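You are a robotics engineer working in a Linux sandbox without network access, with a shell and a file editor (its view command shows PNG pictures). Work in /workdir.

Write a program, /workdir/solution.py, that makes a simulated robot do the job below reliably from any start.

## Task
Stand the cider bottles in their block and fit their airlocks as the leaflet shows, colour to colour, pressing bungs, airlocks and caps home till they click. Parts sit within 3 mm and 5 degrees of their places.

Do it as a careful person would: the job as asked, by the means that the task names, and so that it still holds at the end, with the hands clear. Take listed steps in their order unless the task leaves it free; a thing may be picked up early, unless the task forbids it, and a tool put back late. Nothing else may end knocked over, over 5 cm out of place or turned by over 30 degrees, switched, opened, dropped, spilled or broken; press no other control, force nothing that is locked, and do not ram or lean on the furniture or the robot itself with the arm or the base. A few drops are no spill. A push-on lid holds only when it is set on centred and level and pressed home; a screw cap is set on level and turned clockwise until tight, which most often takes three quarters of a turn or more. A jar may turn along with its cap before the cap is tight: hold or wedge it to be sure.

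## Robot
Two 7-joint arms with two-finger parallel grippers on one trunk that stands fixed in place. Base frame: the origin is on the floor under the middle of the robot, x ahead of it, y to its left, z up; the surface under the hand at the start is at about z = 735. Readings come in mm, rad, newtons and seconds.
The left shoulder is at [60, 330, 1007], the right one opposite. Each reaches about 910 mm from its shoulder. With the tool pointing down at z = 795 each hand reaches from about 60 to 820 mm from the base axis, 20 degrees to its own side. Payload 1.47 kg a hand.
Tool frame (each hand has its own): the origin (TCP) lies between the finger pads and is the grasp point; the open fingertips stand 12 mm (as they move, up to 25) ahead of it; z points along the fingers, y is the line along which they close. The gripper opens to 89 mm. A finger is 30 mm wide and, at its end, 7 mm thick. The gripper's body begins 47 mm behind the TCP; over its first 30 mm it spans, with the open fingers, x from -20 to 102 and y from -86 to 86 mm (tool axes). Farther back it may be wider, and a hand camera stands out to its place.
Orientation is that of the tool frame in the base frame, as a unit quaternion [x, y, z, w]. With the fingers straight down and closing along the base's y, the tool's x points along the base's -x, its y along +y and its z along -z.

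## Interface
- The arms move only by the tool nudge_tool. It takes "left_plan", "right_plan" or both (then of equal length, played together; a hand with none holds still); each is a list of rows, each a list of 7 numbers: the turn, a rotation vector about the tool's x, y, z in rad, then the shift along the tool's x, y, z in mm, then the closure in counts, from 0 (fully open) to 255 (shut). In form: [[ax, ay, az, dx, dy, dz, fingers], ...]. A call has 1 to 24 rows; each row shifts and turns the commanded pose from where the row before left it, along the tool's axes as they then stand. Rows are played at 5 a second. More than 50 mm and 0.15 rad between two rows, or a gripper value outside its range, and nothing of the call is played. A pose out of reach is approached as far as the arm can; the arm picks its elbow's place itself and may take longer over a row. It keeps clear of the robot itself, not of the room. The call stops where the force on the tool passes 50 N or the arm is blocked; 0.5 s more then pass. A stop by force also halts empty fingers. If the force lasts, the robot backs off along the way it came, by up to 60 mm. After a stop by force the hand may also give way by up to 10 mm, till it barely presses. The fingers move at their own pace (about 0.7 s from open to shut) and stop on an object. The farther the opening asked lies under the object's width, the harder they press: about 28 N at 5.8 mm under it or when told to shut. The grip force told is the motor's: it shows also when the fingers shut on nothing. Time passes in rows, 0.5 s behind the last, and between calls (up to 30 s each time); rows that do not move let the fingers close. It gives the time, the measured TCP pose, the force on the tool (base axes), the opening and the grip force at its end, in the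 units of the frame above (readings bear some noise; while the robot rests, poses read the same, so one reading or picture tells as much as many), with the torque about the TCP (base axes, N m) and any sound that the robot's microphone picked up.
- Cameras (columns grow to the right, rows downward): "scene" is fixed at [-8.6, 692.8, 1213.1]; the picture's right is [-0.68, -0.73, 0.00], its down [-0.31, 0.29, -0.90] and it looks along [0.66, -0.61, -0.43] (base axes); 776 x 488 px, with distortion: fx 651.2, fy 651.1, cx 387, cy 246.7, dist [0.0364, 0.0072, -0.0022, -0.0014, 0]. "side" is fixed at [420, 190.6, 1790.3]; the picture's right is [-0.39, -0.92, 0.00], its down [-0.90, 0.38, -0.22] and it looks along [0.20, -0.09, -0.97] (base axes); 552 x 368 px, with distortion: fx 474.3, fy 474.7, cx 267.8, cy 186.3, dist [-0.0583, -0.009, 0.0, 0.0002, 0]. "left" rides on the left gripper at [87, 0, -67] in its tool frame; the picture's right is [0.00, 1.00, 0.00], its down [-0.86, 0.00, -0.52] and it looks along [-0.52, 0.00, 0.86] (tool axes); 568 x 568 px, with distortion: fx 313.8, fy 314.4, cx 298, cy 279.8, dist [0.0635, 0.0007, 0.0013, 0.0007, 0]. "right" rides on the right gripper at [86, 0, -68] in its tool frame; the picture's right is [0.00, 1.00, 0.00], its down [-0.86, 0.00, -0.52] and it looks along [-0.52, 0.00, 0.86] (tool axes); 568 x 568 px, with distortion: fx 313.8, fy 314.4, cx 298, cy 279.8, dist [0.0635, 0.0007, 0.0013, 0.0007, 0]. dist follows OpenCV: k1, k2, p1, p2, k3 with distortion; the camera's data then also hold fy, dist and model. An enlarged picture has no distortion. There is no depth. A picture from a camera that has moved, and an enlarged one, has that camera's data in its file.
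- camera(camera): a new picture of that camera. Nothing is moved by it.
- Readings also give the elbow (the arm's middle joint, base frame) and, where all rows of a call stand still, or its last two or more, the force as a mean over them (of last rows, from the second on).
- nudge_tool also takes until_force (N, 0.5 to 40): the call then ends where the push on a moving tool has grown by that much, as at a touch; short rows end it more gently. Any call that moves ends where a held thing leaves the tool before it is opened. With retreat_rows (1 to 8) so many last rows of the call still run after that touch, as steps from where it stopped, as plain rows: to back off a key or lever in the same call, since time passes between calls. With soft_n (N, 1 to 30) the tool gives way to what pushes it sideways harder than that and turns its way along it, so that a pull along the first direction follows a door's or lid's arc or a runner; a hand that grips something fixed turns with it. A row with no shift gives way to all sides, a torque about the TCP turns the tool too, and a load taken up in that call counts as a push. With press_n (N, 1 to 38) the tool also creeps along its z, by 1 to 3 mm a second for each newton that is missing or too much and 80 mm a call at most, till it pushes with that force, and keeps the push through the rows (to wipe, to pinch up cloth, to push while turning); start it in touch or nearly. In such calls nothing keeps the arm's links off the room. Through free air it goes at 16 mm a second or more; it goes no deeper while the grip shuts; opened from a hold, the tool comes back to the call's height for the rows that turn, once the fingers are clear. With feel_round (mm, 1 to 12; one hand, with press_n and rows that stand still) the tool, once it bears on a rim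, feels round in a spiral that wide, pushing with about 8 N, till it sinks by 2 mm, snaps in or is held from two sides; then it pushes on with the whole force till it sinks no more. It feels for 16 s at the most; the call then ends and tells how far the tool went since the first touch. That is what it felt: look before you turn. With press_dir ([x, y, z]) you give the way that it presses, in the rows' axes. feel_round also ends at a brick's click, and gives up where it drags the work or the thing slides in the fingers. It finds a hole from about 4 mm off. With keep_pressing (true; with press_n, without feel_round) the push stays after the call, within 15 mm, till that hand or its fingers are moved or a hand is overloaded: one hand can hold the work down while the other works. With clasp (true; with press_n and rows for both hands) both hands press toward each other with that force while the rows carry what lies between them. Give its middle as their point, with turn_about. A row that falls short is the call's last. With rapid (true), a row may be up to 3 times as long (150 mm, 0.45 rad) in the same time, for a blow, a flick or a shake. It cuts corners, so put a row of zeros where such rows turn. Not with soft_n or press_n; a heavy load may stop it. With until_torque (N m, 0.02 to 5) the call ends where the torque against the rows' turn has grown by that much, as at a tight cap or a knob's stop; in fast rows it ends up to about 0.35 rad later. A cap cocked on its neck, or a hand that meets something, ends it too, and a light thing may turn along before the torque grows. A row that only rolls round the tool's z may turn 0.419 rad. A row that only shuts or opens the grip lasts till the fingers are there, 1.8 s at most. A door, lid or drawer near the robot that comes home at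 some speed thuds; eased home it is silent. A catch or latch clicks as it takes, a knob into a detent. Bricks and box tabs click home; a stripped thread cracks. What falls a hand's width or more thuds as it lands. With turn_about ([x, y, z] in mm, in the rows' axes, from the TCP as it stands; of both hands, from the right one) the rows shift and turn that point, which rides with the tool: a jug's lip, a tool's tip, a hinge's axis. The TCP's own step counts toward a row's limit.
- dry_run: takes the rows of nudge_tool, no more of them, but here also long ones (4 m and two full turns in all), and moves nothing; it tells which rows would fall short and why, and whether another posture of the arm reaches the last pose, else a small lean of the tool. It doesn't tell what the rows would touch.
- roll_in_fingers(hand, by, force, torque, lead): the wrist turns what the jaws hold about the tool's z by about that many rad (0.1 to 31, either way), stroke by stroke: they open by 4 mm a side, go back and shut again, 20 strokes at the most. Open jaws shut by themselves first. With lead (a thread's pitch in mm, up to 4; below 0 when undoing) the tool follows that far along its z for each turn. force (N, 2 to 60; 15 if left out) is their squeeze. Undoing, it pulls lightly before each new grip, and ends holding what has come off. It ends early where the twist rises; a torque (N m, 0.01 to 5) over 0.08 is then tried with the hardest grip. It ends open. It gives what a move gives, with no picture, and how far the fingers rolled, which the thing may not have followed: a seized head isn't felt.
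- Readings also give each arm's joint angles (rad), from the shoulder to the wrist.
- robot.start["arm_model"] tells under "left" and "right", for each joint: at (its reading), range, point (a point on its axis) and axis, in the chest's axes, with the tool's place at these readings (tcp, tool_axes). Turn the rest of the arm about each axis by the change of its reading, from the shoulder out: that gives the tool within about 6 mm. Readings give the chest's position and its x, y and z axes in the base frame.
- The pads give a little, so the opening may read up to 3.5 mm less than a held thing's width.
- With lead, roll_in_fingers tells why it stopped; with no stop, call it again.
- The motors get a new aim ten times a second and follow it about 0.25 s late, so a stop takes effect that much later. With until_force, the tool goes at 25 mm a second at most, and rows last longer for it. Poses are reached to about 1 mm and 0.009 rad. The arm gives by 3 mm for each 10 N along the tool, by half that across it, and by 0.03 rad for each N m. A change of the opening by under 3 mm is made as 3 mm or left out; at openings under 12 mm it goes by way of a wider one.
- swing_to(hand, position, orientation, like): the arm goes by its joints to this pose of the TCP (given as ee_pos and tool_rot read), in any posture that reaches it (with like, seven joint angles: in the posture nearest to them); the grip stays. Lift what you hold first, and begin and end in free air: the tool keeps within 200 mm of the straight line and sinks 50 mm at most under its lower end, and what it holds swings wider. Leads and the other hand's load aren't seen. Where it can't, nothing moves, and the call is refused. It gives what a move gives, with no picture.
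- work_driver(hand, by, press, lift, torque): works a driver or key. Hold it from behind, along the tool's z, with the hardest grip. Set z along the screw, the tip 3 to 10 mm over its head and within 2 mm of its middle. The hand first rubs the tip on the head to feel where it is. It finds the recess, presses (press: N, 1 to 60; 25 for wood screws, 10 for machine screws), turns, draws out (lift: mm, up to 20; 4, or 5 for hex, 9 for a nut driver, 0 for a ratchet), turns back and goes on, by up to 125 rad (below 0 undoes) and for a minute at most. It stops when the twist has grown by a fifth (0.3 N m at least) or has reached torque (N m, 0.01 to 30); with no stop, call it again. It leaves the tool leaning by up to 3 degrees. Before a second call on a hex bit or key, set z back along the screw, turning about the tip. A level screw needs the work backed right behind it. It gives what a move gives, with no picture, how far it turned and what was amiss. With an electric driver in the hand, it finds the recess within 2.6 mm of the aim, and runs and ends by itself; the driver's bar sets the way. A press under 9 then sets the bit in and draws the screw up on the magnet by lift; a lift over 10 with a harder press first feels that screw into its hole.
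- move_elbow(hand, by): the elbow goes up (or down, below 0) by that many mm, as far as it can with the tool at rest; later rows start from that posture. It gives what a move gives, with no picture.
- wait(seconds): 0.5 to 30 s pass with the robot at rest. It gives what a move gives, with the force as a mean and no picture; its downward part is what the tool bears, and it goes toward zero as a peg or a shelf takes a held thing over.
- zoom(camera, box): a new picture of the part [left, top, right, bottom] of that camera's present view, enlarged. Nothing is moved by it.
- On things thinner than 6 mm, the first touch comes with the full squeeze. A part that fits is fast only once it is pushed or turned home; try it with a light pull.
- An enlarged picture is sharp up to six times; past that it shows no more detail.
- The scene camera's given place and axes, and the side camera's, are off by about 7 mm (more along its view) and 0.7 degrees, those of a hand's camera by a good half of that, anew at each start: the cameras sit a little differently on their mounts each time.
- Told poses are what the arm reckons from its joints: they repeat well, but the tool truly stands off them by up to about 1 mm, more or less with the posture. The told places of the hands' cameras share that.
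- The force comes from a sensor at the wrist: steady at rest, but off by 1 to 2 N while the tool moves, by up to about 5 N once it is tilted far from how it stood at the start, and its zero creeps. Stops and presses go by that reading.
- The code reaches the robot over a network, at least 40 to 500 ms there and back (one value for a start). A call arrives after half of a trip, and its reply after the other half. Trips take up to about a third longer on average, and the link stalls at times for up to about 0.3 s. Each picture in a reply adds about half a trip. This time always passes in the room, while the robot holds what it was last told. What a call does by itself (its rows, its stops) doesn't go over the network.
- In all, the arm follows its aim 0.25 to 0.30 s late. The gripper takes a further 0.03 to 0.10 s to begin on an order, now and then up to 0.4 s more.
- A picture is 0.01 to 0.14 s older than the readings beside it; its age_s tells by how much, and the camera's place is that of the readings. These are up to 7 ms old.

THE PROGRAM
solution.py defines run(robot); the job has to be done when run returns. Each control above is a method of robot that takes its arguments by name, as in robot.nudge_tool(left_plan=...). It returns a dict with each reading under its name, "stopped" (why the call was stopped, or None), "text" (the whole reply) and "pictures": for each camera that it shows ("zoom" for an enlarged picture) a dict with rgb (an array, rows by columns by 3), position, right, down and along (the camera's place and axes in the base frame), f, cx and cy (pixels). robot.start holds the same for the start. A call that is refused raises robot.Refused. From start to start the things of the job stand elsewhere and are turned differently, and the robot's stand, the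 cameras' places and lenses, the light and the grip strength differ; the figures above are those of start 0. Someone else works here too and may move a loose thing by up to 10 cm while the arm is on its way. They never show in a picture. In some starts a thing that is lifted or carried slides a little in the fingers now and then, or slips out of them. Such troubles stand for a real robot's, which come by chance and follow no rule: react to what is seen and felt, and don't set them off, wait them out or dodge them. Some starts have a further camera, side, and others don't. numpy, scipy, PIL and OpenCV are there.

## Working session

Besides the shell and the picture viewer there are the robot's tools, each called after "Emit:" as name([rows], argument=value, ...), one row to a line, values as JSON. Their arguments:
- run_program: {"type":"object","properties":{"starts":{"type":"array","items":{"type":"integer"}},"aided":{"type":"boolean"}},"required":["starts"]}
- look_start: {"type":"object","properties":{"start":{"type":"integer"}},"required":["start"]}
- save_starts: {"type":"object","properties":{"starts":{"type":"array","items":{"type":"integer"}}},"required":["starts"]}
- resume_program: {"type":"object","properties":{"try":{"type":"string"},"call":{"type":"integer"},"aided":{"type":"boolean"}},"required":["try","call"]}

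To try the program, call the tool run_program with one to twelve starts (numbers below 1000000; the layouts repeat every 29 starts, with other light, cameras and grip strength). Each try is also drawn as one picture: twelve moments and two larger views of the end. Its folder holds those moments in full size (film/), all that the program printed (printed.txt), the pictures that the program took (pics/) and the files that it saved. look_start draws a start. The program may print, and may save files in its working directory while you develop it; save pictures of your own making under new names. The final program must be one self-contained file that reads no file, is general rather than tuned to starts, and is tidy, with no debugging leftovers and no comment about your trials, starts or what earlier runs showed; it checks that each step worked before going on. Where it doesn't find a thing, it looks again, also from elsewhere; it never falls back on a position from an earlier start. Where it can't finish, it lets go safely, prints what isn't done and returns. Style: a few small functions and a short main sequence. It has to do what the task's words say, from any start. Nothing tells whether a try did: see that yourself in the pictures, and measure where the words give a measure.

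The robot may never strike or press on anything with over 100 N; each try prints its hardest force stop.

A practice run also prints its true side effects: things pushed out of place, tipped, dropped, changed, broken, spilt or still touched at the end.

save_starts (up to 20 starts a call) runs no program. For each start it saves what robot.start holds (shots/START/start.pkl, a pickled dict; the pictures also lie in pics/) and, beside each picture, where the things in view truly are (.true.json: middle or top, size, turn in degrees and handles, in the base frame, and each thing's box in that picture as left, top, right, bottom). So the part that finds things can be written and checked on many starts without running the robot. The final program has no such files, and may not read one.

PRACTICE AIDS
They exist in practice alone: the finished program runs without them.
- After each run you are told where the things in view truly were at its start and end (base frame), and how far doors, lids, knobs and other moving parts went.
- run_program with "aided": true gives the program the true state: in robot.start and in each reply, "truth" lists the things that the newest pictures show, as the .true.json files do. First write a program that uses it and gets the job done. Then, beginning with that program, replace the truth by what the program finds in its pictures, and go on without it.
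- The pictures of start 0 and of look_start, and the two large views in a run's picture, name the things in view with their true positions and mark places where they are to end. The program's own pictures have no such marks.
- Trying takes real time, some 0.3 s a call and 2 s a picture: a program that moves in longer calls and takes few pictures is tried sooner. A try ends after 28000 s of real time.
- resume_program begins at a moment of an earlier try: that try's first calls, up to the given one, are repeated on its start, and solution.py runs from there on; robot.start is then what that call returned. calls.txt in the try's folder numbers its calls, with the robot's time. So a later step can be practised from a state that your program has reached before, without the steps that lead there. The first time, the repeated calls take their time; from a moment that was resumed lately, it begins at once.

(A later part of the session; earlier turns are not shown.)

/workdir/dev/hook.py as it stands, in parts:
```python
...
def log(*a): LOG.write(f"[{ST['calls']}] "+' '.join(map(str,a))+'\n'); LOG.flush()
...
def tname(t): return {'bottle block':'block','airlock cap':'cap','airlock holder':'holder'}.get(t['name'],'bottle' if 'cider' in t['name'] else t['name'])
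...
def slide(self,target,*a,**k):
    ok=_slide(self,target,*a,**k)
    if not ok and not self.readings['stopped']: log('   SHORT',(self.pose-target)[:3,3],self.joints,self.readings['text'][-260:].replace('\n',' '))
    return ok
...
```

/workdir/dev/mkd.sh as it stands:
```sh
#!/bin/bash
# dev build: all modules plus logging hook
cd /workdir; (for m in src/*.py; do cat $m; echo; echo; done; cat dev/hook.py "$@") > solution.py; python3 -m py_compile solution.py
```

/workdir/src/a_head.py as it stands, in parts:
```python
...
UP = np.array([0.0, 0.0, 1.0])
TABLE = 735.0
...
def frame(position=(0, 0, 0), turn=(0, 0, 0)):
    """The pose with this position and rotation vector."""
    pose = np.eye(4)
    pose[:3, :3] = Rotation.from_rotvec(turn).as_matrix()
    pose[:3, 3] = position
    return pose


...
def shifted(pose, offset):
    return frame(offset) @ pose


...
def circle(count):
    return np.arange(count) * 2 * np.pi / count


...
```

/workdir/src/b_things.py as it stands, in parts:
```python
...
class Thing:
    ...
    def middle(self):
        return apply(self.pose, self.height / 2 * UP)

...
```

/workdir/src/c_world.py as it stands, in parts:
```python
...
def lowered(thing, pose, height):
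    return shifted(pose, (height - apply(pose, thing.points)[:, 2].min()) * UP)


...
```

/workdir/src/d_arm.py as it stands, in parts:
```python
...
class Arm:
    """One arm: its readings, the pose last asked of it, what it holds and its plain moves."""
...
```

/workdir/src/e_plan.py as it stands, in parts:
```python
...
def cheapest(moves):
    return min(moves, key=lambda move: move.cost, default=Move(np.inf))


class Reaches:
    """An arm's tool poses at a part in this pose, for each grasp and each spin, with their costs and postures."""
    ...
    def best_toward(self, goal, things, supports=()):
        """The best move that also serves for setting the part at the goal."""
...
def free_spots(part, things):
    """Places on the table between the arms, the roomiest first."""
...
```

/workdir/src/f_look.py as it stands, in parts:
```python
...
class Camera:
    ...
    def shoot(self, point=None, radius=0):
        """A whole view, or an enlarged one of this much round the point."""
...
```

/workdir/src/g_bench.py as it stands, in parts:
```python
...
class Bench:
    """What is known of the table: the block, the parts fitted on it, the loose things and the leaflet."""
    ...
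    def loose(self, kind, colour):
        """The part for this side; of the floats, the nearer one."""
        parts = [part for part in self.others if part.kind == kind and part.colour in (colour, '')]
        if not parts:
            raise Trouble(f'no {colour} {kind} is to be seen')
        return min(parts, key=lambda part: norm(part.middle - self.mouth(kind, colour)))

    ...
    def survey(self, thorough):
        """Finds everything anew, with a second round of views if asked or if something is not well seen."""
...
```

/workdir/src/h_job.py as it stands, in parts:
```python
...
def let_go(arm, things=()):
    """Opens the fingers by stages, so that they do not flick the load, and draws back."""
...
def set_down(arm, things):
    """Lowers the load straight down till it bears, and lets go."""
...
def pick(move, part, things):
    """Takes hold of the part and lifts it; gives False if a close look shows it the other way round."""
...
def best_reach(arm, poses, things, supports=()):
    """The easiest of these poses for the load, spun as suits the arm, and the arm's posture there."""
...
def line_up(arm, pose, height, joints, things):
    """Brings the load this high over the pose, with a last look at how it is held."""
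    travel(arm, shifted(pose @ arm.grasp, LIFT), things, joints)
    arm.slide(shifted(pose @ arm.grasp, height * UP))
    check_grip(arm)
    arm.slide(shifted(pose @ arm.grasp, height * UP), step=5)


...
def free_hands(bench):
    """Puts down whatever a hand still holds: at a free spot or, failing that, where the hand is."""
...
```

Emit:
run_program(starts=[15,24,25,26,9,17,23,0,3,5,14,11], aided=true)

```text
start 15: the program ran to its end; ended at 1719 s after 1093 calls; force stops 0; side effects: none; picture: runs/024_start15/film.png
truly, at the start (base frame, mm): bottle block middle [704.0, 92.0, 758.0], turned 1.0 degrees; apple cider bottle middle [828.0, 309.0, 810.0], turned -92.0 degrees; float middle [659.0, 271.0, 752.0], turned 123.0 degrees; pear cider bottle middle [879.0, -210.0, 810.0], turned 172.0 degrees; float middle [755.0, 193.0, 752.0], turned 165.0 degrees; bung middle [517.0, 238.0, 750.0], turned 160.0 degrees; airlock middle [615.0, 348.0, 753.0], turned -92.0 degrees; airlock cap middle [511.0, -49.0, 741.0], turned -59.0 degrees; bung middle [702.0, -113.0, 750.0], turned 161.0 degrees; airlock middle [880.0, 209.0, 753.0], turned 94.0 degrees; airlock cap middle [602.0, -111.0, 741.0], turned 157.0 degrees
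truly, at the end (base frame, mm): bottle block middle [704.0, 92.0, 758.0], turned 1.0 degrees; apple cider bottle middle [647.0, 96.0, 822.0], turned -2.0 degrees; float middle [761.0, 100.0, 942.0], turned 137.0 degrees; pear cider bottle middle [761.0, 99.0, 822.0], turned -169.0 degrees; float middle [646.0, 96.0, 942.0], turned -89.0 degrees; bung middle [647.0, 96.0, 896.0], turned -171.0 degrees; airlock middle [647.0, 96.0, 928.0], turned -107.0 degrees; airlock cap middle [647.0, 96.0, 963.0], turned -39.0 degrees; bung middle [761.0, 99.0, 896.0], turned -113.0 degrees; airlock middle [761.0, 99.0, 928.0], turned 60.0 degrees; airlock cap middle [449.0, 26.0, 741.0], turned -84.0 degrees
calls 1093 Trouble: the left arm was stopped on its way.|Trouble: the green cap is not where it was expected.|Trouble: the green cap is not where it was expected.|Trouble: the green cap is not where it was expected.|Trouble: the green cap is not where it was expected.|Trouble: the green cap is not where it was expected.|Trouble: the green cap is not where it was expected.|Trouble: the green cap is not where

start 24: the program ran to its end; ended at 658 s after 397 calls; force stops 0; side effects: none; picture: runs/024_start24/film.png
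truly, at the start (base frame, mm): bottle block middle [459.0, -78.0, 758.0], turned -117.0 degrees; apple cider bottle middle [907.0, 336.0, 810.0], turned 171.0 degrees; float middle [660.0, 95.0, 752.0], turned 24.0 degrees; pear cider bottle middle [707.0, -176.0, 810.0], turned 68.0 degrees; float middle [601.0, -31.0, 752.0], turned -86.0 degrees; bung middle [620.0, 41.0, 750.0], turned -39.0 degrees; airlock middle [827.0, 19.0, 753.0], turned 144.0 degrees; airlock cap middle [622.0, 182.0, 741.0], turned 115.0 degrees; bung middle [707.0, -26.0, 750.0], turned 95.0 degrees; airlock middle [728.0, -374.0, 753.0], turned 157.0 degrees; airlock cap middle [606.0, -138.0, 741.0], turned 157.0 degrees; airlock holder middle [694.0, 290.0, 748.0], turned -90.0 degrees; airlock holder middle [694.0, -310.0, 748.0], turned -90.0 degrees
truly, at the end (base frame, mm): bottle block middle [460.0, -78.0, 758.0], turned -117.0 degrees; apple cider bottle middle [491.0, -29.0, 822.0], turned 52.0 degrees; float middle [440.0, -131.0, 942.0], turned 29.0 degrees; pear cider bottle middle [440.0, -131.0, 822.0], turned 175.0 degrees; float middle [491.0, -29.0, 942.0], turned -83.0 degrees; bung middle [491.0, -29.0, 896.0], turned -13.0 degrees; airlock middle [491.0, -29.0, 928.0], turned 141.0 degrees; airlock cap middle [491.0, -29.0, 963.0], turned 101.0 degrees; bung middle [440.0, -131.0, 896.0], turned 4.0 degrees; airlock middle [440.0, -131.0, 928.0], turned -52.0 degrees; airlock cap middle [440.0, -131.0, 963.0], turned 54.0 degrees
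calls 397

start 25: the program ran to its end; ended at 807 s after 397 calls; force stops 0; side effects: none; picture: runs/024_start25/film.png
truly, at the start (base frame, mm): bottle block middle [681.0, -136.0, 758.0], turned -179.0 degrees; apple cider bottle middle [411.0, 3.0, 810.0], turned 40.0 degrees; float middle [665.0, -39.0, 752.0], turned 173.0 degrees; pear cider bottle middle [464.0, -97.0, 810.0], turned 2.0 degrees; float middle [730.0, -29.0, 752.0], turned -18.0 degrees; bung middle [823.0, 40.0, 750.0], turned 153.0 degrees; airlock middle [710.0, 79.0, 753.0], turned -176.0 degrees; airlock cap middle [514.0, 169.0, 741.0], turned 84.0 degrees; bung middle [514.0, -447.0, 750.0], turned -165.0 degrees; airlock middle [501.0, -374.0, 753.0], turned 149.0 degrees; airlock cap middle [713.0, -259.0, 741.0], turned 12.0 degrees; airlock holder middle [644.0, -360.0, 748.0], turned -90.0 degrees
truly, at the end (base frame, mm): bottle block middle [681.0, -136.0, 758.0], turned -179.0 degrees; apple cider bottle middle [738.0, -141.0, 822.0], turned 117.0 degrees; float middle [738.0, -142.0, 942.0], turned -65.0 degrees; pear cider bottle middle [627.0, -143.0, 822.0], turned -59.0 degrees; float middle [626.0, -143.0, 942.0], turned 45.0 degrees; bung middle [738.0, -141.0, 896.0], turned -127.0 degrees; airlock middle [738.0, -141.0, 928.0], turned 146.0 degrees; airlock cap middle [738.0, -141.0, 963.0], turned 68.0 degrees; bung middle [627.0, -143.0, 896.0], turned 134.0 degrees; airlock middle [627.0, -143.0, 928.0], turned -170.0 degrees; airlock cap middle [627.0, -143.0, 963.0], turned 103.0 degrees
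calls 397 Trouble: the float is not where it was expected.

start 26: the program ran to its end; ended at 712 s after 413 calls; force stops 0; side effects: none; picture: runs/024_start26/film.png
truly, at the start (base frame, mm): bottle block middle [593.0, -41.0, 758.0], turned 80.0 degrees; apple cider bottle middle [620.0, 464.0, 810.0], turned -155.0 degrees; float middle [375.0, 274.0, 752.0], turned 30.0 degrees; pear cider bottle middle [851.0, -242.0, 810.0], turned -9.0 degrees; float middle [688.0, 115.0, 752.0], turned 70.0 degrees; bung middle [619.0, 280.0, 750.0], turned 25.0 degrees; airlock middle [774.0, 262.0, 753.0], turned -161.0 degrees; airlock cap middle [706.0, 457.0, 741.0], turned 134.0 degrees; bung middle [393.0, -227.0, 750.0], turned 123.0 degrees; airlock middle [520.0, -342.0, 753.0], turned -66.0 degrees; airlock cap middle [473.0, -49.0, 741.0], turned 13.0 degrees; airlock holder middle [644.0, 340.0, 748.0], turned -90.0 degrees
truly, at the end (base frame, mm): bottle block middle [593.0, -41.0, 758.0], turned 80.0 degrees; apple cider bottle middle [577.0, -95.0, 822.0], turned 145.0 degrees; float middle [598.0, 16.0, 942.0], turned -179.0 degrees; pear cider bottle middle [598.0, 16.0, 822.0], turned -79.0 degrees; float middle [576.0, -96.0, 942.0], turned 177.0 degrees; bung middle [577.0, -95.0, 896.0], turned 70.0 degrees; airlock middle [577.0, -95.0, 928.0], turned 173.0 degrees; airlock cap middle [577.0, -95.0, 963.0], turned 165.0 degrees; bung middle [598.0, 16.0, 896.0], turned 63.0 degrees; airlock middle [598.0, 16.0, 928.0], turned 82.0 degrees; airlock cap middle [598.0, 16.0, 963.0], turned 58.0 degrees
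calls 413 Trouble: the green bottle is not properly in the hand.

start 9: the program ran to its end; ended at 552 s after 319 calls; force stops 0; side effects: none; picture: runs/024_start9/film.png
truly, at the start (base frame, mm): bottle block middle [507.0, -140.0, 758.0], turned -142.0 degrees; apple cider bottle middle [710.0, 9.0, 810.0], turned 94.0 degrees; float middle [705.0, -128.0, 752.0], turned 65.0 degrees; pear cider bottle middle [650.0, -305.0, 810.0], turned 81.0 degrees; float middle [748.0, -366.0, 752.0], turned -20.0 degrees; bung middle [783.0, 169.0, 750.0], turned 24.0 degrees; airlock middle [734.0, 316.0, 753.0], turned 44.0 degrees; airlock cap middle [685.0, 93.0, 741.0], turned 22.0 degrees; bung middle [747.0, -182.0, 750.0], turned -173.0 degrees; airlock middle [454.0, -387.0, 753.0], turned -152.0 degrees; airlock cap middle [507.0, -314.0, 741.0], turned 4.0 degrees; airlock holder middle [644.0, 190.0, 748.0], turned -90.0 degrees; airlock holder middle [644.0, -410.0, 748.0], turned -90.0 degrees
truly, at the end (base frame, mm): bottle block middle [507.0, -140.0, 758.0], turned -142.0 degrees; apple cider bottle middle [556.0, -111.0, 822.0], turned 94.0 degrees; float middle [556.0, -111.0, 942.0], turned -9.0 degrees; pear cider bottle middle [467.0, -179.0, 822.0], turned 7.0 degrees; float middle [466.0, -178.0, 942.0], turned 148.0 degrees; bung middle [556.0, -111.0, 896.0], turned 59.0 degrees; airlock middle [556.0, -111.0, 928.0], turned 55.0 degrees; airlock cap middle [556.0, -111.0, 963.0], turned 22.0 degrees; bung middle [467.0, -179.0, 896.0], turned 159.0 degrees; airlock middle [467.0, -179.0, 928.0], turned -71.0 degrees; airlock cap middle [467.0, -179.0, 963.0], turned 94.0 degrees
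calls 319

start 17: the program ran to its end; ended at 561 s after 373 calls; force stops 0; side effects: none; picture: runs/024_start17/film.png
truly, at the start (base frame, mm): bottle block middle [658.0, 65.0, 758.0], turned 175.0 degrees; apple cider bottle middle [474.0, 83.0, 810.0], turned -50.0 degrees; float middle [431.0, 211.0, 752.0], turned 147.0 degrees; pear cider bottle middle [509.0, -193.0, 810.0], turned -69.0 degrees; float middle [771.0, -252.0, 752.0], turned 4.0 degrees; bung middle [774.0, 228.0, 750.0], turned -86.0 degrees; airlock middle [716.0, 207.0, 753.0], turned -104.0 degrees; airlock cap middle [630.0, 387.0, 741.0], turned 17.0 degrees; bung middle [643.0, -88.0, 750.0], turned -128.0 degrees; airlock middle [691.0, -188.0, 753.0], turned -37.0 degrees; airlock cap middle [580.0, -104.0, 741.0], turned 171.0 degrees; airlock holder middle [644.0, 290.0, 748.0], turned -90.0 degrees; airlock holder middle [644.0, -310.0, 748.0], turned -90.0 degrees
truly, at the end (base frame, mm): bottle block middle [658.0, 65.0, 758.0], turned 175.0 degrees; apple cider bottle middle [714.0, 54.0, 822.0], turned 97.0 degrees; float middle [602.0, 63.0, 942.0], turned 103.0 degrees; pear cider bottle middle [603.0, 63.0, 822.0], turned -38.0 degrees; float middle [713.0, 53.0, 942.0], turned 58.0 degrees; bung middle [714.0, 54.0, 896.0], turned -100.0 degrees; airlock middle [714.0, 54.0, 928.0], turned 91.0 degrees; airlock cap middle [714.0, 54.0, 963.0], turned 151.0 degrees; bung middle [603.0, 63.0, 896.0], turned -159.0 degrees; airlock middle [603.0, 63.0, 928.0], turned -121.0 degrees; airlock cap middle [603.0, 63.0, 963.0], turned 81.0 degrees
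calls 373

start 23: the program ran to its end; ended at 567 s after 338 calls; force stops 0; side effects: none; picture: runs/024_start23/film.png
truly, at the start (base frame, mm): bottle block middle [698.0, 79.0, 758.0], turned 176.0 degrees; apple cider bottle middle [491.0, 145.0, 810.0], turned 168.0 degrees; float middle [600.0, 225.0, 752.0], turned -165.0 degrees; pear cider bottle middle [749.0, -65.0, 810.0], turned -172.0 degrees; float middle [560.0, -107.0, 752.0], turned -79.0 degrees; bung middle [655.0, 292.0, 750.0], turned -9.0 degrees; airlock middle [732.0, 353.0, 753.0], turned 85.0 degrees; airlock cap middle [736.0, 201.0, 741.0], turned -164.0 degrees; bung middle [503.0, 66.0, 750.0], turned -152.0 degrees; airlock middle [641.0, -57.0, 753.0], turned -104.0 degrees; airlock cap middle [468.0, 3.0, 741.0], turned -24.0 degrees; airlock holder middle [694.0, -160.0, 748.0], turned -90.0 degrees
truly, at the end (base frame, mm): bottle block middle [698.0, 79.0, 758.0], turned 176.0 degrees; apple cider bottle middle [755.0, 70.0, 822.0], turned 34.0 degrees; float middle [754.0, 71.0, 942.0], turned -79.0 degrees; pear cider bottle middle [643.0, 77.0, 822.0], turned -170.0 degrees; float middle [643.0, 77.0, 942.0], turned 49.0 degrees; bung middle [755.0, 70.0, 896.0], turned -52.0 degrees; airlock middle [755.0, 70.0, 928.0], turned -137.0 degrees; airlock cap middle [755.0, 70.0, 963.0], turned -123.0 degrees; bung middle [643.0, 77.0, 896.0], turned -50.0 degrees; airlock middle [643.0, 77.0, 928.0], turned -118.0 degrees; airlock cap middle [643.0, 77.0, 963.0], turned -65.0 degrees
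calls 338

start 0: the program ran to its end; ended at 760 s after 467 calls; force stops 0; side effects: none; picture: runs/024_start0/film.png
truly, at the start (base frame, mm): bottle block middle [672.0, 91.0, 758.0], turned -96.0 degrees; apple cider bottle middle [538.0, 117.0, 810.0], turned 38.0 degrees; float middle [484.0, 390.0, 752.0], turned -71.0 degrees; pear cider bottle middle [812.0, -89.0, 810.0], turned 100.0 degrees; float middle [558.0, 3.0, 752.0], turned -53.0 degrees; bung middle [686.0, 261.0, 750.0], turned -115.0 degrees; airlock middle [600.0, 303.0, 753.0], turned 157.0 degrees; airlock cap middle [792.0, 45.0, 741.0], turned 23.0 degrees; bung middle [550.0, -242.0, 750.0], turned -7.0 degrees; airlock middle [580.0, -121.0, 753.0], turned 58.0 degrees; airlock cap middle [449.0, -62.0, 741.0], turned 128.0 degrees
truly, at the end (base frame, mm): bottle block middle [672.0, 91.0, 758.0], turned -96.0 degrees; apple cider bottle middle [684.0, 146.0, 822.0], turned -108.0 degrees; float middle [672.0, 34.0, 942.0], turned 15.0 degrees; pear cider bottle middle [672.0, 33.0, 822.0], turned 135.0 degrees; float middle [685.0, 145.0, 942.0], turned -37.0 degrees; bung middle [684.0, 146.0, 896.0], turned 125.0 degrees; airlock middle [684.0, 146.0, 928.0], turned 169.0 degrees; airlock cap middle [684.0, 146.0, 963.0], turned -149.0 degrees; bung middle [672.0, 33.0, 896.0], turned 136.0 degrees; airlock middle [672.0, 33.0, 928.0], turned -146.0 degrees; airlock cap middle [672.0, 33.0, 963.0], turned 118.0 degrees
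calls 467 Trouble: the green bung is not where it was expected.|Trouble: the left arm was stopped on its way.

start 3: the program ran to its end; ended at 571 s after 340 calls; force stops 0; side effects: none; picture: runs/024_start3/film.png
truly, at the start (base frame, mm): bottle block middle [688.0, -126.0, 758.0], turned -2.0 degrees; apple cider bottle middle [646.0, 170.0, 810.0], turned -28.0 degrees; float middle [541.0, -78.0, 752.0], turned -86.0 degrees; pear cider bottle middle [661.0, 54.0, 810.0], turned 139.0 degrees; float middle [529.0, 109.0, 752.0], turned 50.0 degrees; bung middle [622.0, 302.0, 747.0], turned 109.0 degrees; airlock middle [554.0, 23.0, 753.0], turned 80.0 degrees; airlock cap middle [447.0, 41.0, 741.0], turned -126.0 degrees; bung middle [619.0, -230.0, 750.0], turned 178.0 degrees; airlock middle [493.0, -182.0, 753.0], turned 73.0 degrees; airlock cap middle [670.0, -404.0, 741.0], turned -64.0 degrees; airlock holder middle [644.0, -310.0, 748.0], turned -90.0 degrees; airlock holder middle [558.0, 277.0, 748.0], turned -114.0 degrees
truly, at the end (base frame, mm): bottle block middle [689.0, -126.0, 758.0], turned -2.0 degrees; apple cider bottle middle [634.0, -117.0, 822.0], turned -59.0 degrees; float middle [635.0, -117.0, 942.0], turned 24.0 degrees; pear cider bottle middle [746.0, -123.0, 822.0], turned 138.0 degrees; float middle [744.0, -123.0, 942.0], turned 18.0 degrees; bung middle [634.0, -117.0, 896.0], turned 6.0 degrees; airlock middle [634.0, -117.0, 928.0], turned -154.0 degrees; airlock cap middle [634.0, -117.0, 963.0], turned -21.0 degrees; bung middle [746.0, -123.0, 896.0], turned 133.0 degrees; airlock middle [746.0, -123.0, 928.0], turned 94.0 degrees; airlock cap middle [746.0, -123.0, 963.0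], turned 41.0 degrees
calls 340

start 5: the program ran to its end; ended at 680 s after 367 calls; force stops 0; side effects: none; picture: runs/024_start5/film.png
truly, at the start (base frame, mm): bottle block middle [527.0, 53.0, 758.0], turned 169.0 degrees; apple cider bottle middle [709.0, 177.0, 810.0], turned -143.0 degrees; float middle [410.0, -83.0, 752.0], turned -163.0 degrees; pear cider bottle middle [753.0, -190.0, 810.0], turned 95.0 degrees; float middle [531.0, -355.0, 752.0], turned -55.0 degrees; bung middle [448.0, 215.0, 750.0], turned 36.0 degrees; airlock middle [763.0, 18.0, 753.0], turned -115.0 degrees; airlock cap middle [545.0, -79.0, 741.0], turned 68.0 degrees; bung middle [713.0, -86.0, 750.0], turned 128.0 degrees; airlock middle [764.0, -410.0, 753.0], turned -106.0 degrees; airlock cap middle [651.0, -215.0, 741.0], turned -173.0 degrees; airlock holder middle [644.0, 290.0, 748.0], turned -90.0 degrees; airlock holder middle [644.0, -310.0, 748.0], turned -90.0 degrees
truly, at the end (base frame, mm): bottle block middle [527.0, 54.0, 758.0], turned 169.0 degrees; apple cider bottle middle [581.0, 37.0, 822.0], turned -82.0 degrees; float middle [582.0, 36.0, 942.0], turned 63.0 degrees; pear cider bottle middle [471.0, 60.0, 822.0], turned 21.0 degrees; float middle [472.0, 60.0, 942.0], turned -160.0 degrees; bung middle [581.0, 36.0, 896.0], turned -51.0 degrees; airlock middle [581.0, 36.0, 928.0], turned 25.0 degrees; airlock cap middle [581.0, 36.0, 963.0], turned 159.0 degrees; bung middle [471.0, 60.0, 896.0], turned -173.0 degrees; airlock middle [471.0, 60.0, 928.0], turned -123.0 degrees; airlock cap middle [471.0, 60.0, 963.0], turned 70.0 degrees
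calls 367 Trouble: the left arm was stopped on its way.

start 14: the program ran to its end; ended at 663 s after 359 calls; force stops 0; side effects: none; picture: runs/024_start14/film.png
truly, at the start (base frame, mm): bottle block middle [634.0, 40.0, 758.0], turned -90.0 degrees; apple cider bottle middle [622.0, 213.0, 810.0], turned 141.0 degrees; float middle [419.0, 151.0, 752.0], turned -167.0 degrees; pear cider bottle middle [750.0, -3.0, 810.0], turned 79.0 degrees; float middle [720.0, 83.0, 752.0], turned 51.0 degrees; bung middle [474.0, 41.0, 750.0], turned 76.0 degrees; airlock middle [524.0, 166.0, 753.0], turned 56.0 degrees; airlock cap middle [355.0, 222.0, 741.0], turned -87.0 degrees; bung middle [696.0, -158.0, 750.0], turned -66.0 degrees; airlock middle [731.0, -313.0, 753.0], turned -170.0 degrees; airlock cap middle [525.0, -41.0, 741.0], turned -54.0 degrees; airlock holder middle [644.0, 340.0, 748.0], turned -90.0 degrees
truly, at the end (base frame, mm): bottle block middle [634.0, 40.0, 758.0], turned -90.0 degrees; apple cider bottle middle [641.0, 96.0, 822.0], turned 96.0 degrees; float middle [642.0, -16.0, 942.0], turned -88.0 degrees; pear cider bottle middle [641.0, -16.0, 822.0], turned 139.0 degrees; float middle [642.0, 97.0, 942.0], turned 123.0 degrees; bung middle [641.0, 96.0, 896.0], turned -168.0 degrees; airlock middle [641.0, 96.0, 928.0], turned 151.0 degrees; airlock cap middle [641.0, 96.0, 963.0], turned 169.0 degrees; bung middle [641.0, -16.0, 896.0], turned -77.0 degrees; airlock middle [641.0, -16.0, 928.0], turned -133.0 degrees; airlock cap middle [641.0, -16.0, 963.0], turned -52.0 degrees
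calls 359

start 11: the program ran to its end; ended at 626 s after 364 calls; force stops 0; side effects: none; picture: runs/024_start11/film.png
truly, at the start (base frame, mm): bottle block middle [491.0, 43.0, 758.0], turned 154.0 degrees; apple cider bottle middle [866.0, 46.0, 810.0], turned -115.0 degrees; float middle [731.0, 89.0, 752.0], turned 124.0 degrees; pear cider bottle middle [588.0, -110.0, 810.0], turned 158.0 degrees; float middle [746.0, -122.0, 752.0], turned 21.0 degrees; bung middle [815.0, 182.0, 750.0], turned -140.0 degrees; airlock middle [590.0, 362.0, 753.0], turned 131.0 degrees; airlock cap middle [751.0, 154.0, 741.0], turned 120.0 degrees; bung middle [723.0, -64.0, 750.0], turned -154.0 degrees; airlock middle [584.0, -254.0, 753.0], turned 126.0 degrees; airlock cap middle [663.0, 80.0, 741.0], turned 151.0 degrees; airlock holder middle [744.0, 340.0, 748.0], turned -90.0 degrees
truly, at the end (base frame, mm): bottle block middle [491.0, 43.0, 758.0], turned 154.0 degrees; apple cider bottle middle [540.0, 14.0, 822.0], turned 171.0 degrees; float middle [539.0, 13.0, 942.0], turned 128.0 degrees; pear cider bottle middle [439.0, 62.0, 822.0], turned 23.0 degrees; float middle [439.0, 63.0, 942.0], turned 114.0 degrees; bung middle [540.0, 14.0, 896.0], turned 132.0 degrees; airlock middle [540.0, 14.0, 928.0], turned 58.0 degrees; airlock cap middle [540.0, 14.0, 963.0], turned 45.0 degrees; bung middle [439.0, 62.0, 896.0], turned -63.0 degrees; airlock middle [439.0, 62.0, 928.0], turned 129.0 degrees; airlock cap middle [439.0, 62.0, 963.0], turned 90.0 degrees
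calls 364
```

```bash
cd /workdir; cat /tmp/all_n.txt | grep -c . ; grep '!!!' /tmp/all_n.txt; n=$(grep -n "PRINT" runs/024_start15/log.txt | head -1 | cut -d: -f1); sed -n "$((n-8)),$((n+45))p" runs/024_start15/log.txt | grep -v " cal " | sed -e 's/survey \([0-9]* [A-Za-z]*\).*\(green cap [^;]*\).*/survey \1 \2/' | cut -c1-200
```

```text
5
[363]    SHORT [ -0.5  -0.3 -13.9] [ 0.4  0.6 -0.   1.   0.   1.5 -2.5] 0.379, -0.654, -0.009, 2.025, -0.005, 1.772, -0.389] right_elbow: [-67.0, -280.1, 1270.9] left joints allow a turn about the too
[364]    loc red cap d [ 0.1 -0.4 -0.1] r [0. 0. 0.] sh0.82 n1 w52.9 err[1.  1.  0.2] tilt0/0
[364] == pick green cap [ 602.4 -110.6  741.7] left cost 1.6 phi 30 
[369]    loc green cap d [ 0.   1.1 -1.5] r [-0.  0.  0.] sh0.92 n1 w52.9 err[ 0.4  1.5 -0.8] tilt0/0
[369]    bore green cap sh0.09
[372]    loc green cap d [0.5 0.3 0.7] r [-0.  0.  0.] sh0.82 n1 w52.9 err[ 0.9  1.8 -0.1] tilt0/0
[375]    grip green cap d [ 0.3  0.2 -1.1] r [-0.  0.  0.] sh0.83 n5 w42.1 err[ 0.   0.6 -0.1] tilt0/0
[377]     l {} F [ 0.6  0.4 -0.9] w 0.0 z 928.5  stopped (left hand): the held thing left the tool; the commanded pose is now the measured 
[377] PRINT Trouble: the left arm was stopped on its way.
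[399] survey 8 True green cap [674. -39. 742.]
[399] == pick green cap [674.1 -39.5 741.7] left cost 1.9 phi 30 
[406]    loc green cap d [ 1.1  2.  -0.2] r [0. 0. 0.] sh0.61 n1 w52.1 err[1.2 1.6 0.5] tilt0/180
[406]    bore green cap sh0.75
[406] == pick green cap [675.2 -37.4 741.5] left cost 6.2 phi 120 relay
[414]    loc green cap d [-1.5 -0.7 -0.8] r [-0. -0.  0.] sh0.80 n1 w52.1 err[-0.2  0.8 -0.3] tilt180/180
[414]    bore green cap sh0.88
[417]    loc green cap d [ 0.5 -0.4  1. ] r [-0. -0.  0.] sh0.85 n1 w52.1 err[0.3 0.5 0.7] tilt180/180
[420]    grip green cap d [0.7 0.8 0.3] r [-0.   0.3 -0.3] sh0.87 n5 w42.9 err[ 0.2  0.2 -0.2] tilt180/180
[427]    grip green cap d [-0.9 -1.6 -1.2] r [ 0.1 -2.6  0.5] sh0.77 n5 w42.9 err[0.5 0.4 0.5] tilt90/91
[428]    lined green cap F [ 0.5  0.  -0.1]
[429]     l {'until_force': 4} F [ 0.4 -0.2 -0.1] w 42.9 z 768.5  stopped in row 6 (left hand): the force on the tool changed by as much as was asked; the c
[429]    let_go green cap at [459.8  -6.6 757.2] tilt 93.2
[433] == pick green cap [459.7  -1.3 756.1] left cost 2.6 phi 30 
[439]    loc green cap d [ 6.7 19.  -0.3] r [-0.   0.   8.6] sh0.12 n9 w52.1 err[14.5 -7.3 14.8] tilt90/180
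[440]    loc green cap d [ 6.4 17.1 -0.2] r [-0.  -0.  13.9] sh0.13 n9 w52.1 err[14.1 -9.2 14.9] tilt90/180
[440] PRINT Trouble: the green cap is not where it was expected.
[462] survey 8 True green cap [455.  25. 742.]
[482] survey 16 True green cap [455.  25. 742.]
[482] == pick green cap [454.9  24.7 741.7] left cost 1.6 phi 30 
[487]    loc green cap d [-1.9  1.4  0.2] r [ 0.  0. -0.] sh0.62 n1 w52.1 err[1.  1.2 0.9] tilt0/180
[487]    bore green cap sh0.69
[487] == pick green cap [453.   26.2 741.9] left cost 6.0 phi 120 relay
[494]    loc green cap d [-0.2 -0.5 -1.1] r [-0. -0. -0.] sh0.81 n1 w52.1 err[ 0.8  0.7 -0.2] tilt180/180
[494]    bore green cap sh0.92
[497]    loc green cap d [ 0.4 -0.7  1.1] r [-0. -0. -0.] sh0.84 n1 w52.1 err[ 1.2 -0.   0.9] tilt180/180
[500]    grip green cap d [ 1.3  0.9 -0.3] r [-0.1  0.5 -0.2] sh0.89 n5 w42.1 err[0.5 0.3 0.3] tilt179/180
[507]    grip green cap d [-2.  -1.3 -0.8] r [0.1 1.2 0.4] sh0.69 n5 w41.6 err[ 0.5  0.2 -0.4] tilt94/94
[508]    lined green cap F [ 0.2 -0.2 -0.8]
[509]     l {'until_force': 4} F [ 0.8 -0.3  0.3] w 41.6 z 766.0  stopped in row 6 (left hand): the force on the tool changed by as much as was asked; the c
[509]    let_go green cap at [459.7  -7.1 756.9] tilt 93.0
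[513] == pick green cap [459.7  -1.7 756.1] left cost 2.7 phi -75 
[520]    loc green cap d [11.5 -7.1  0.3] r [-0.   0.   0.7] sh0.05 n9 w52.4 err[  3.2 -33.7  15.4] tilt90/180
[521]    loc green cap d [-5.4  4.   0.2] r [-0.  -0.   0.1] sh0.05 n9 w52.4 err[-13.6 -22.6  15.3] tilt90/180
[521] PRINT Trouble: the green cap is not where it was expected.
[543] survey 8 True green cap [470.  24. 742.]
[562] survey 16 True green cap [470.  24. 742.]
```

```bash
cd /workdir; for f in runs/0*/log.txt; do grep -A3 -H "let_go.*cap at.*tilt [6-9][0-9]\.\|let_go.*cap at.*tilt 1[01][0-9]\." $f | grep -v "== pick\|SHORT" | awk '/let_go/{if(s)print s; s=$0; n=0; next} /loc/{if(n++==0) s=s" -> "$NF" "$(NF-5)$(NF-6)} END{if(s)print s}' | sed -e 's/runs.//; s/.log.txt//; s/  */ /g' | cut -c1-130; done; cat /tmp/all_n.txt | cut -c1-250; ps aux | grep off7 | head -3
```

```text
016_start14:[49] let_go red cap at [419.9 -46. 756.2] tilt 89.9 -> tilt90/180 err[w52.5
016_start14:[124] let_go green cap at [379.5 73.1 756.1] tilt 90.0 -> tilt90/90 w52.0n1
016_start5:[52] let_go red cap at [ 493.7 -119.8 756.1] tilt 90.0 -> tilt90/90 n1sh0.78
017_start14:[293] let_go red cap at [460.3 -6.8 765.6] tilt 90.2 -> tilt90/180 w52.5n9
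017_start14:[354] let_go red cap at [459.6 -6.5 756.5] tilt 89.9 -> tilt90/90 n1sh0.68
018_start1:[366] let_go green cap at [460.2 -6.8 755.8] tilt 89.9 -> tilt90/180 err[w52.1
018_start8:[388] let_go green cap at [460.3 -13.4 755.1] tilt 89.7 -> tilt90/180 w52.8n9
018_start8:[449] let_go green cap at [460. -13.6 755.2] tilt 90.0 -> tilt90/180 n9sh0.13
018_start8:[506] let_go green cap at [454. -20.5 756.3] tilt 90.2 -> tilt90/90 w52.8n1
024_start15:[429] let_go green cap at [459.8 -6.6 757.2] tilt 93.2 -> tilt90/180 n9sh0.12
024_start15:[509] let_go green cap at [459.7 -7.1 756.9] tilt 93.0 -> tilt90/180 w52.4n9
024_start15:[588] let_go green cap at [453.6 0.1 756.3] tilt 93.1 -> tilt90/180 n9sh0.06
024_start15:[667] let_go green cap at [460.1 -6.9 756.7] tilt 92.8 -> tilt90/180 n9sh0.29
024_start15:[752] let_go green cap at [459.8 -6.5 757.4] tilt 92.8 -> tilt90/180 n9sh0.13
024_start15:[832] let_go green cap at [453.2 -0.7 756.9] tilt 93.2 -> tilt90/180 n9sh0.06
024_start15:[917] let_go green cap at [454. -0. 757.] tilt 92.9 -> tilt90/180 n9sh0.05
024_start15:[998] let_go green cap at [453.6 -0.5 756.6] tilt 92.9 -> tilt90/180 w52.9n9
024_start15:[1081] let_go green cap at [459.5 -5.5 757.2] tilt 92.8 -> tilt90/180 w52.1n9
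0 |bo l0.4 0 |bo r1.0 -30 v0.2/32/223 |bu l0.6 0 |bu l0.6 15 |ca l3.9 30R |ai l2.1 75 |ai l2.0 -60 |fl l1.2 -15 |fl l1.1 -15 |ca l1.0 0 |ca l1.1 15 245 60s
1 |bo l0.5 15 |bo r1.7 30 |bu l0.6 15 |bu l0.8 15 |ai l2.0 -45 |ai r2.2 75 |fl l1.1 -15 |fl l1.1 15 |ca l1.8 -30 |ca l1.1 15 202 57s
2 |bo l0.4 0 |bo l0.5 15 v0.8/5/280 |bu l0.5 0 |bu l0.6 15 |ai l1.9 -45 |ai l2.5 -60 |fl l0.5 0 |fl r2.1 15R |fl r2.3 30 |ca l1.5 0R |ca l0.5 0 |ca r2.9 -30R |ca r2.3 30 275 65s
3 |bo l0.5 15 |bo l1.7 30 |bu l6.5 90R |bu l2.6 75 |bu r0.7 -15 |ai l2.2 -60 |ai l2.9 -75 v1.0/74/110 |fl r1.0 0 |fl r1.1 15 |ca r0.5 0 |ca r1.3 15 227 227s
4 |bo l0.5 15 |bo r2.7 -45 v0.2/38/199 |bu r0.4 0 |bu r0.4 0 |ai l2.4 -60 |ai r2.4 75 |fl l0.5 0 |fl l1.7 -30 |ca r0.4 0 |ca r0.5 0 217 85s
agent     8475  0.0  0.0   4320  2648 ?        S    08:15   0:00 grep off7
```

```bash
cd /workdir; cat > dev/x7.py <<'E'
# practice: which way a cap falls when let go at a tilt
def _run(robot):
    readings=dict(robot.start); left,right=Arm(robot,'left',readings),Arm(robot,'right',readings); left.other,right.other=right,left
    bench=Bench([left,right]); bench.survey(False)
    todo=[v for rep in range(3) for v in VARIANTS]
    part=min([t for t in bench.others if t.kind=='cap'],key=lambda p:p.middle[0])
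    spot=next(free_spots(part,bench.things))
    def truth(arm):
        arm.camera.shoot()
        t=min([t for t in ST['truth'] if tname(t)=='cap'],key=lambda t:norm(np.array(t['centre'])-part.middle))
        part.pose=frame(t['centre'],(0,0,np.radians(t['yaw'])+np.pi))@frame(turn=(0,np.radians(90*round(t['tilt']/90)),0))@frame(-6.5*UP)
        return t['tilt']
    for trial in range(30):
      if not todo: break
      try:
        tilt,lift=todo[0]; frm=round(np.degrees(np.arccos(np.clip(part.pose[2,2],-1,1))))
        poses=[lowered(part,frame(spot,(0,0,a))@frame(turn=(0,np.radians(tilt),0))@frame(-6.5*UP),TABLE+lift) for a in circle(4)]
        picks=[Reaches(a,part,part.pose,bench.things) for a in bench.arms]
        move,pose=min([(cheapest(r.best_toward(p,bench.things) for r in picks),p) for p in poses],key=lambda m:m[0].cost)
        if move.cost==np.inf: log('DROP',tilt,lift,frm,'inf'); todo.pop(0); continue
        arm=move.arm
        if not pick(move,part,bench.things): continue
        pose,joints=best_reach(arm,[pose],bench.things)
        line_up(arm,pose,10 if not lift else 0,joints,bench.things)
        if lift: part.pose=arm.load_pose; let_go(arm,bench.things)
        else: set_down(arm,bench.things)
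        log('DROP',tilt,lift,frm,truth(arm)); todo.pop(0)
      except Trouble as e:
        log(e); free_hands(bench)
        for a in bench.arms: a.slide(shifted(a.aim,40*UP))
        bench.survey(False); part=bench.loose('cap',part.colour)
VARIANTS=[(90,0),(88,0),(60,45),(85,0),(75,0),(89,0),(64,30)]
E
dev/mkd.sh dev/x7.py
```

```text
(no output)
```

Emit:
run_program(starts=[9,23,15,26], aided=true)

```text
start 9: the program ran to its end; ended at 662 s after 403 calls; force stops 0; side effects: none; picture: runs/025_start9/film.png
truly, at the start (base frame, mm): bottle block middle [507.0, -140.0, 758.0], turned -142.0 degrees; apple cider bottle middle [710.0, 9.0, 810.0], turned 94.0 degrees; float middle [705.0, -128.0, 752.0], turned 65.0 degrees; pear cider bottle middle [650.0, -305.0, 810.0], turned 81.0 degrees; float middle [748.0, -366.0, 752.0], turned -20.0 degrees; bung middle [783.0, 169.0, 750.0], turned 24.0 degrees; airlock middle [734.0, 316.0, 753.0], turned 44.0 degrees; airlock cap middle [685.0, 93.0, 741.0], turned 22.0 degrees; bung middle [747.0, -182.0, 750.0], turned -173.0 degrees; airlock middle [454.0, -387.0, 753.0], turned -152.0 degrees; airlock cap middle [507.0, -314.0, 741.0], turned 4.0 degrees; airlock holder middle [644.0, 190.0, 748.0], turned -90.0 degrees; airlock holder middle [644.0, -410.0, 748.0], turned -90.0 degrees
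truly, at the end (base frame, mm): bottle block middle [507.0, -140.0, 758.0], turned -142.0 degrees; apple cider bottle middle [710.0, 9.0, 810.0], turned 94.0 degrees; float middle [705.0, -128.0, 752.0], turned 65.0 degrees; pear cider bottle middle [650.0, -305.0, 810.0], turned 81.0 degrees; float middle [748.0, -366.0, 752.0], turned -20.0 degrees; bung middle [783.0, 169.0, 750.0], turned 24.0 degrees; airlock middle [734.0, 316.0, 753.0], turned 44.0 degrees; airlock cap middle [685.0, 93.0, 741.0], turned 22.0 degrees; bung middle [747.0, -182.0, 750.0], turned -173.0 degrees; airlock middle [454.0, -387.0, 753.0], turned -152.0 degrees; airlock cap middle [439.0, 52.0, 741.0], turned 9.0 degrees; airlock holder middle [644.0, 190.0, 748.0], turned -90.0 degrees
calls 403

start 23: the program ran to its end; ended at 1060 s after 612 calls; force stops 0; side effects: none; picture: runs/025_start23/film.png
truly, at the start (base frame, mm): bottle block middle [698.0, 79.0, 758.0], turned 176.0 degrees; apple cider bottle middle [491.0, 145.0, 810.0], turned 168.0 degrees; float middle [600.0, 225.0, 752.0], turned -165.0 degrees; pear cider bottle middle [749.0, -65.0, 810.0], turned -172.0 degrees; float middle [560.0, -107.0, 752.0], turned -79.0 degrees; bung middle [655.0, 292.0, 750.0], turned -9.0 degrees; airlock middle [732.0, 353.0, 753.0], turned 85.0 degrees; airlock cap middle [736.0, 201.0, 741.0], turned -164.0 degrees; bung middle [503.0, 66.0, 750.0], turned -152.0 degrees; airlock middle [641.0, -57.0, 753.0], turned -104.0 degrees; airlock cap middle [468.0, 3.0, 741.0], turned -24.0 degrees; airlock holder middle [694.0, -160.0, 748.0], turned -90.0 degrees
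truly, at the end (base frame, mm): bottle block middle [698.0, 79.0, 758.0], turned 176.0 degrees; apple cider bottle middle [491.0, 145.0, 810.0], turned 168.0 degrees; float middle [600.0, 225.0, 752.0], turned -165.0 degrees; pear cider bottle middle [749.0, -65.0, 810.0], turned -172.0 degrees; float middle [560.0, -107.0, 752.0], turned -79.0 degrees; bung middle [655.0, 292.0, 750.0], turned -9.0 degrees; airlock middle [732.0, 353.0, 753.0], turned 85.0 degrees; airlock cap middle [736.0, 201.0, 741.0], turned -164.0 degrees; bung middle [503.0, 66.0, 750.0], turned -152.0 degrees; airlock middle [641.0, -57.0, 753.0], turned -104.0 degrees; airlock cap middle [435.0, 24.0, 741.0], turned -1.0 degrees; airlock holder middle [694.0, -160.0, 748.0], turned -90.0 degrees
calls 612

start 15: the program ran to its end; ended at 1060 s after 606 calls; force stops 0; side effects: none; picture: runs/025_start15/film.png
truly, at the start (base frame, mm): bottle block middle [704.0, 92.0, 758.0], turned 1.0 degrees; apple cider bottle middle [828.0, 309.0, 810.0], turned -92.0 degrees; float middle [659.0, 271.0, 752.0], turned 123.0 degrees; pear cider bottle middle [879.0, -210.0, 810.0], turned 172.0 degrees; float middle [755.0, 193.0, 752.0], turned 165.0 degrees; bung middle [517.0, 238.0, 750.0], turned 160.0 degrees; airlock middle [615.0, 348.0, 753.0], turned -92.0 degrees; airlock cap middle [511.0, -49.0, 741.0], turned -59.0 degrees; bung middle [702.0, -113.0, 750.0], turned 161.0 degrees; airlock middle [880.0, 209.0, 753.0], turned 94.0 degrees; airlock cap middle [602.0, -111.0, 741.0], turned 157.0 degrees
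truly, at the end (base frame, mm): bottle block middle [704.0, 92.0, 758.0], turned 1.0 degrees; apple cider bottle middle [828.0, 309.0, 810.0], turned -92.0 degrees; float middle [659.0, 271.0, 752.0], turned 123.0 degrees; pear cider bottle middle [879.0, -210.0, 810.0], turned 172.0 degrees; float middle [755.0, 193.0, 752.0], turned 165.0 degrees; bung middle [517.0, 238.0, 750.0], turned 160.0 degrees; airlock middle [615.0, 348.0, 753.0], turned -92.0 degrees; airlock cap middle [472.0, 30.0, 741.0], turned -10.0 degrees; bung middle [702.0, -113.0, 750.0], turned 161.0 degrees; airlock middle [880.0, 209.0, 753.0], turned 94.0 degrees; airlock cap middle [602.0, -111.0, 741.0], turned 157.0 degrees; airlock holder middle [744.0, -210.0, 748.0], turned -90.0 degrees
calls 606

start 26: the program ran to its end; ended at 1066 s after 620 calls; force stops 0; side effects: none; picture: runs/025_start26/film.png
truly, at the start (base frame, mm): bottle block middle [593.0, -41.0, 758.0], turned 80.0 degrees; apple cider bottle middle [620.0, 464.0, 810.0], turned -155.0 degrees; float middle [375.0, 274.0, 752.0], turned 30.0 degrees; pear cider bottle middle [851.0, -242.0, 810.0], turned -9.0 degrees; float middle [688.0, 115.0, 752.0], turned 70.0 degrees; bung middle [619.0, 280.0, 750.0], turned 25.0 degrees; airlock middle [774.0, 262.0, 753.0], turned -161.0 degrees; airlock cap middle [706.0, 457.0, 741.0], turned 134.0 degrees; bung middle [393.0, -227.0, 750.0], turned 123.0 degrees; airlock middle [520.0, -342.0, 753.0], turned -66.0 degrees; airlock cap middle [473.0, -49.0, 741.0], turned 13.0 degrees; airlock holder middle [644.0, 340.0, 748.0], turned -90.0 degrees
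truly, at the end (base frame, mm): bottle block middle [593.0, -41.0, 758.0], turned 80.0 degrees; apple cider bottle middle [620.0, 464.0, 810.0], turned -155.0 degrees; float middle [375.0, 274.0, 752.0], turned 30.0 degrees; pear cider bottle middle [851.0, -242.0, 810.0], turned -9.0 degrees; float middle [688.0, 115.0, 752.0], turned 70.0 degrees; bung middle [619.0, 280.0, 750.0], turned 25.0 degrees; airlock middle [774.0, 262.0, 753.0], turned -161.0 degrees; airlock cap middle [706.0, 457.0, 741.0], turned 134.0 degrees; bung middle [393.0, -227.0, 750.0], turned 123.0 degrees; airlock middle [520.0, -342.0, 753.0], turned -66.0 degrees; airlock cap middle [406.0, -31.0, 741.0], turned 118.0 degrees; airlock holder middle [644.0, 340.0, 748.0], turned -90.0 degrees; airlock holder middle [644.0, -260.0, 748.0], turned -90.0 degrees
calls 620
```

```bash
cd /workdir; grep -h DROP runs/025_*/log.txt | awk '{k=$3"/"$4; r[k]=r[k]" "$5">"$6} END{for(k in r) print k":"r[k]}' | sort
```

```text
60/45: 180>inf 180>inf 180>inf 90>180 180>inf 180>inf 180>inf 180>inf 180>inf 0>180 180>inf 180>inf
64/30: 90>180 180>inf 180>inf 90>180 180>inf 90>0 90>180 90>0 180>inf 180>inf 180>inf 90>0
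75/0: 180>inf 180>inf 180>inf 180>inf 180>inf 180>inf 180>inf 180>inf 180>inf 180>inf 180>inf 180>inf
85/0: 180>180 180>180 180>180 180>180 180>180 180>180 180>180 180>180 180>180 180>180 180>180 180>180
88/0: 180>180 180>180 90>180 90>90 90>180 180>180 180>180 180>180 90>180 0>inf 180>180 90>180
89/0: 180>90 180>180 180>180 180>90 180>180 180>90 180>89 180>90 180>180 180>180 180>180 180>90
90/0: 0>180 180>180 180>90 0>89 180>90 180>180 0>86 180>180 0>90 0>inf 180>180 180>90
```

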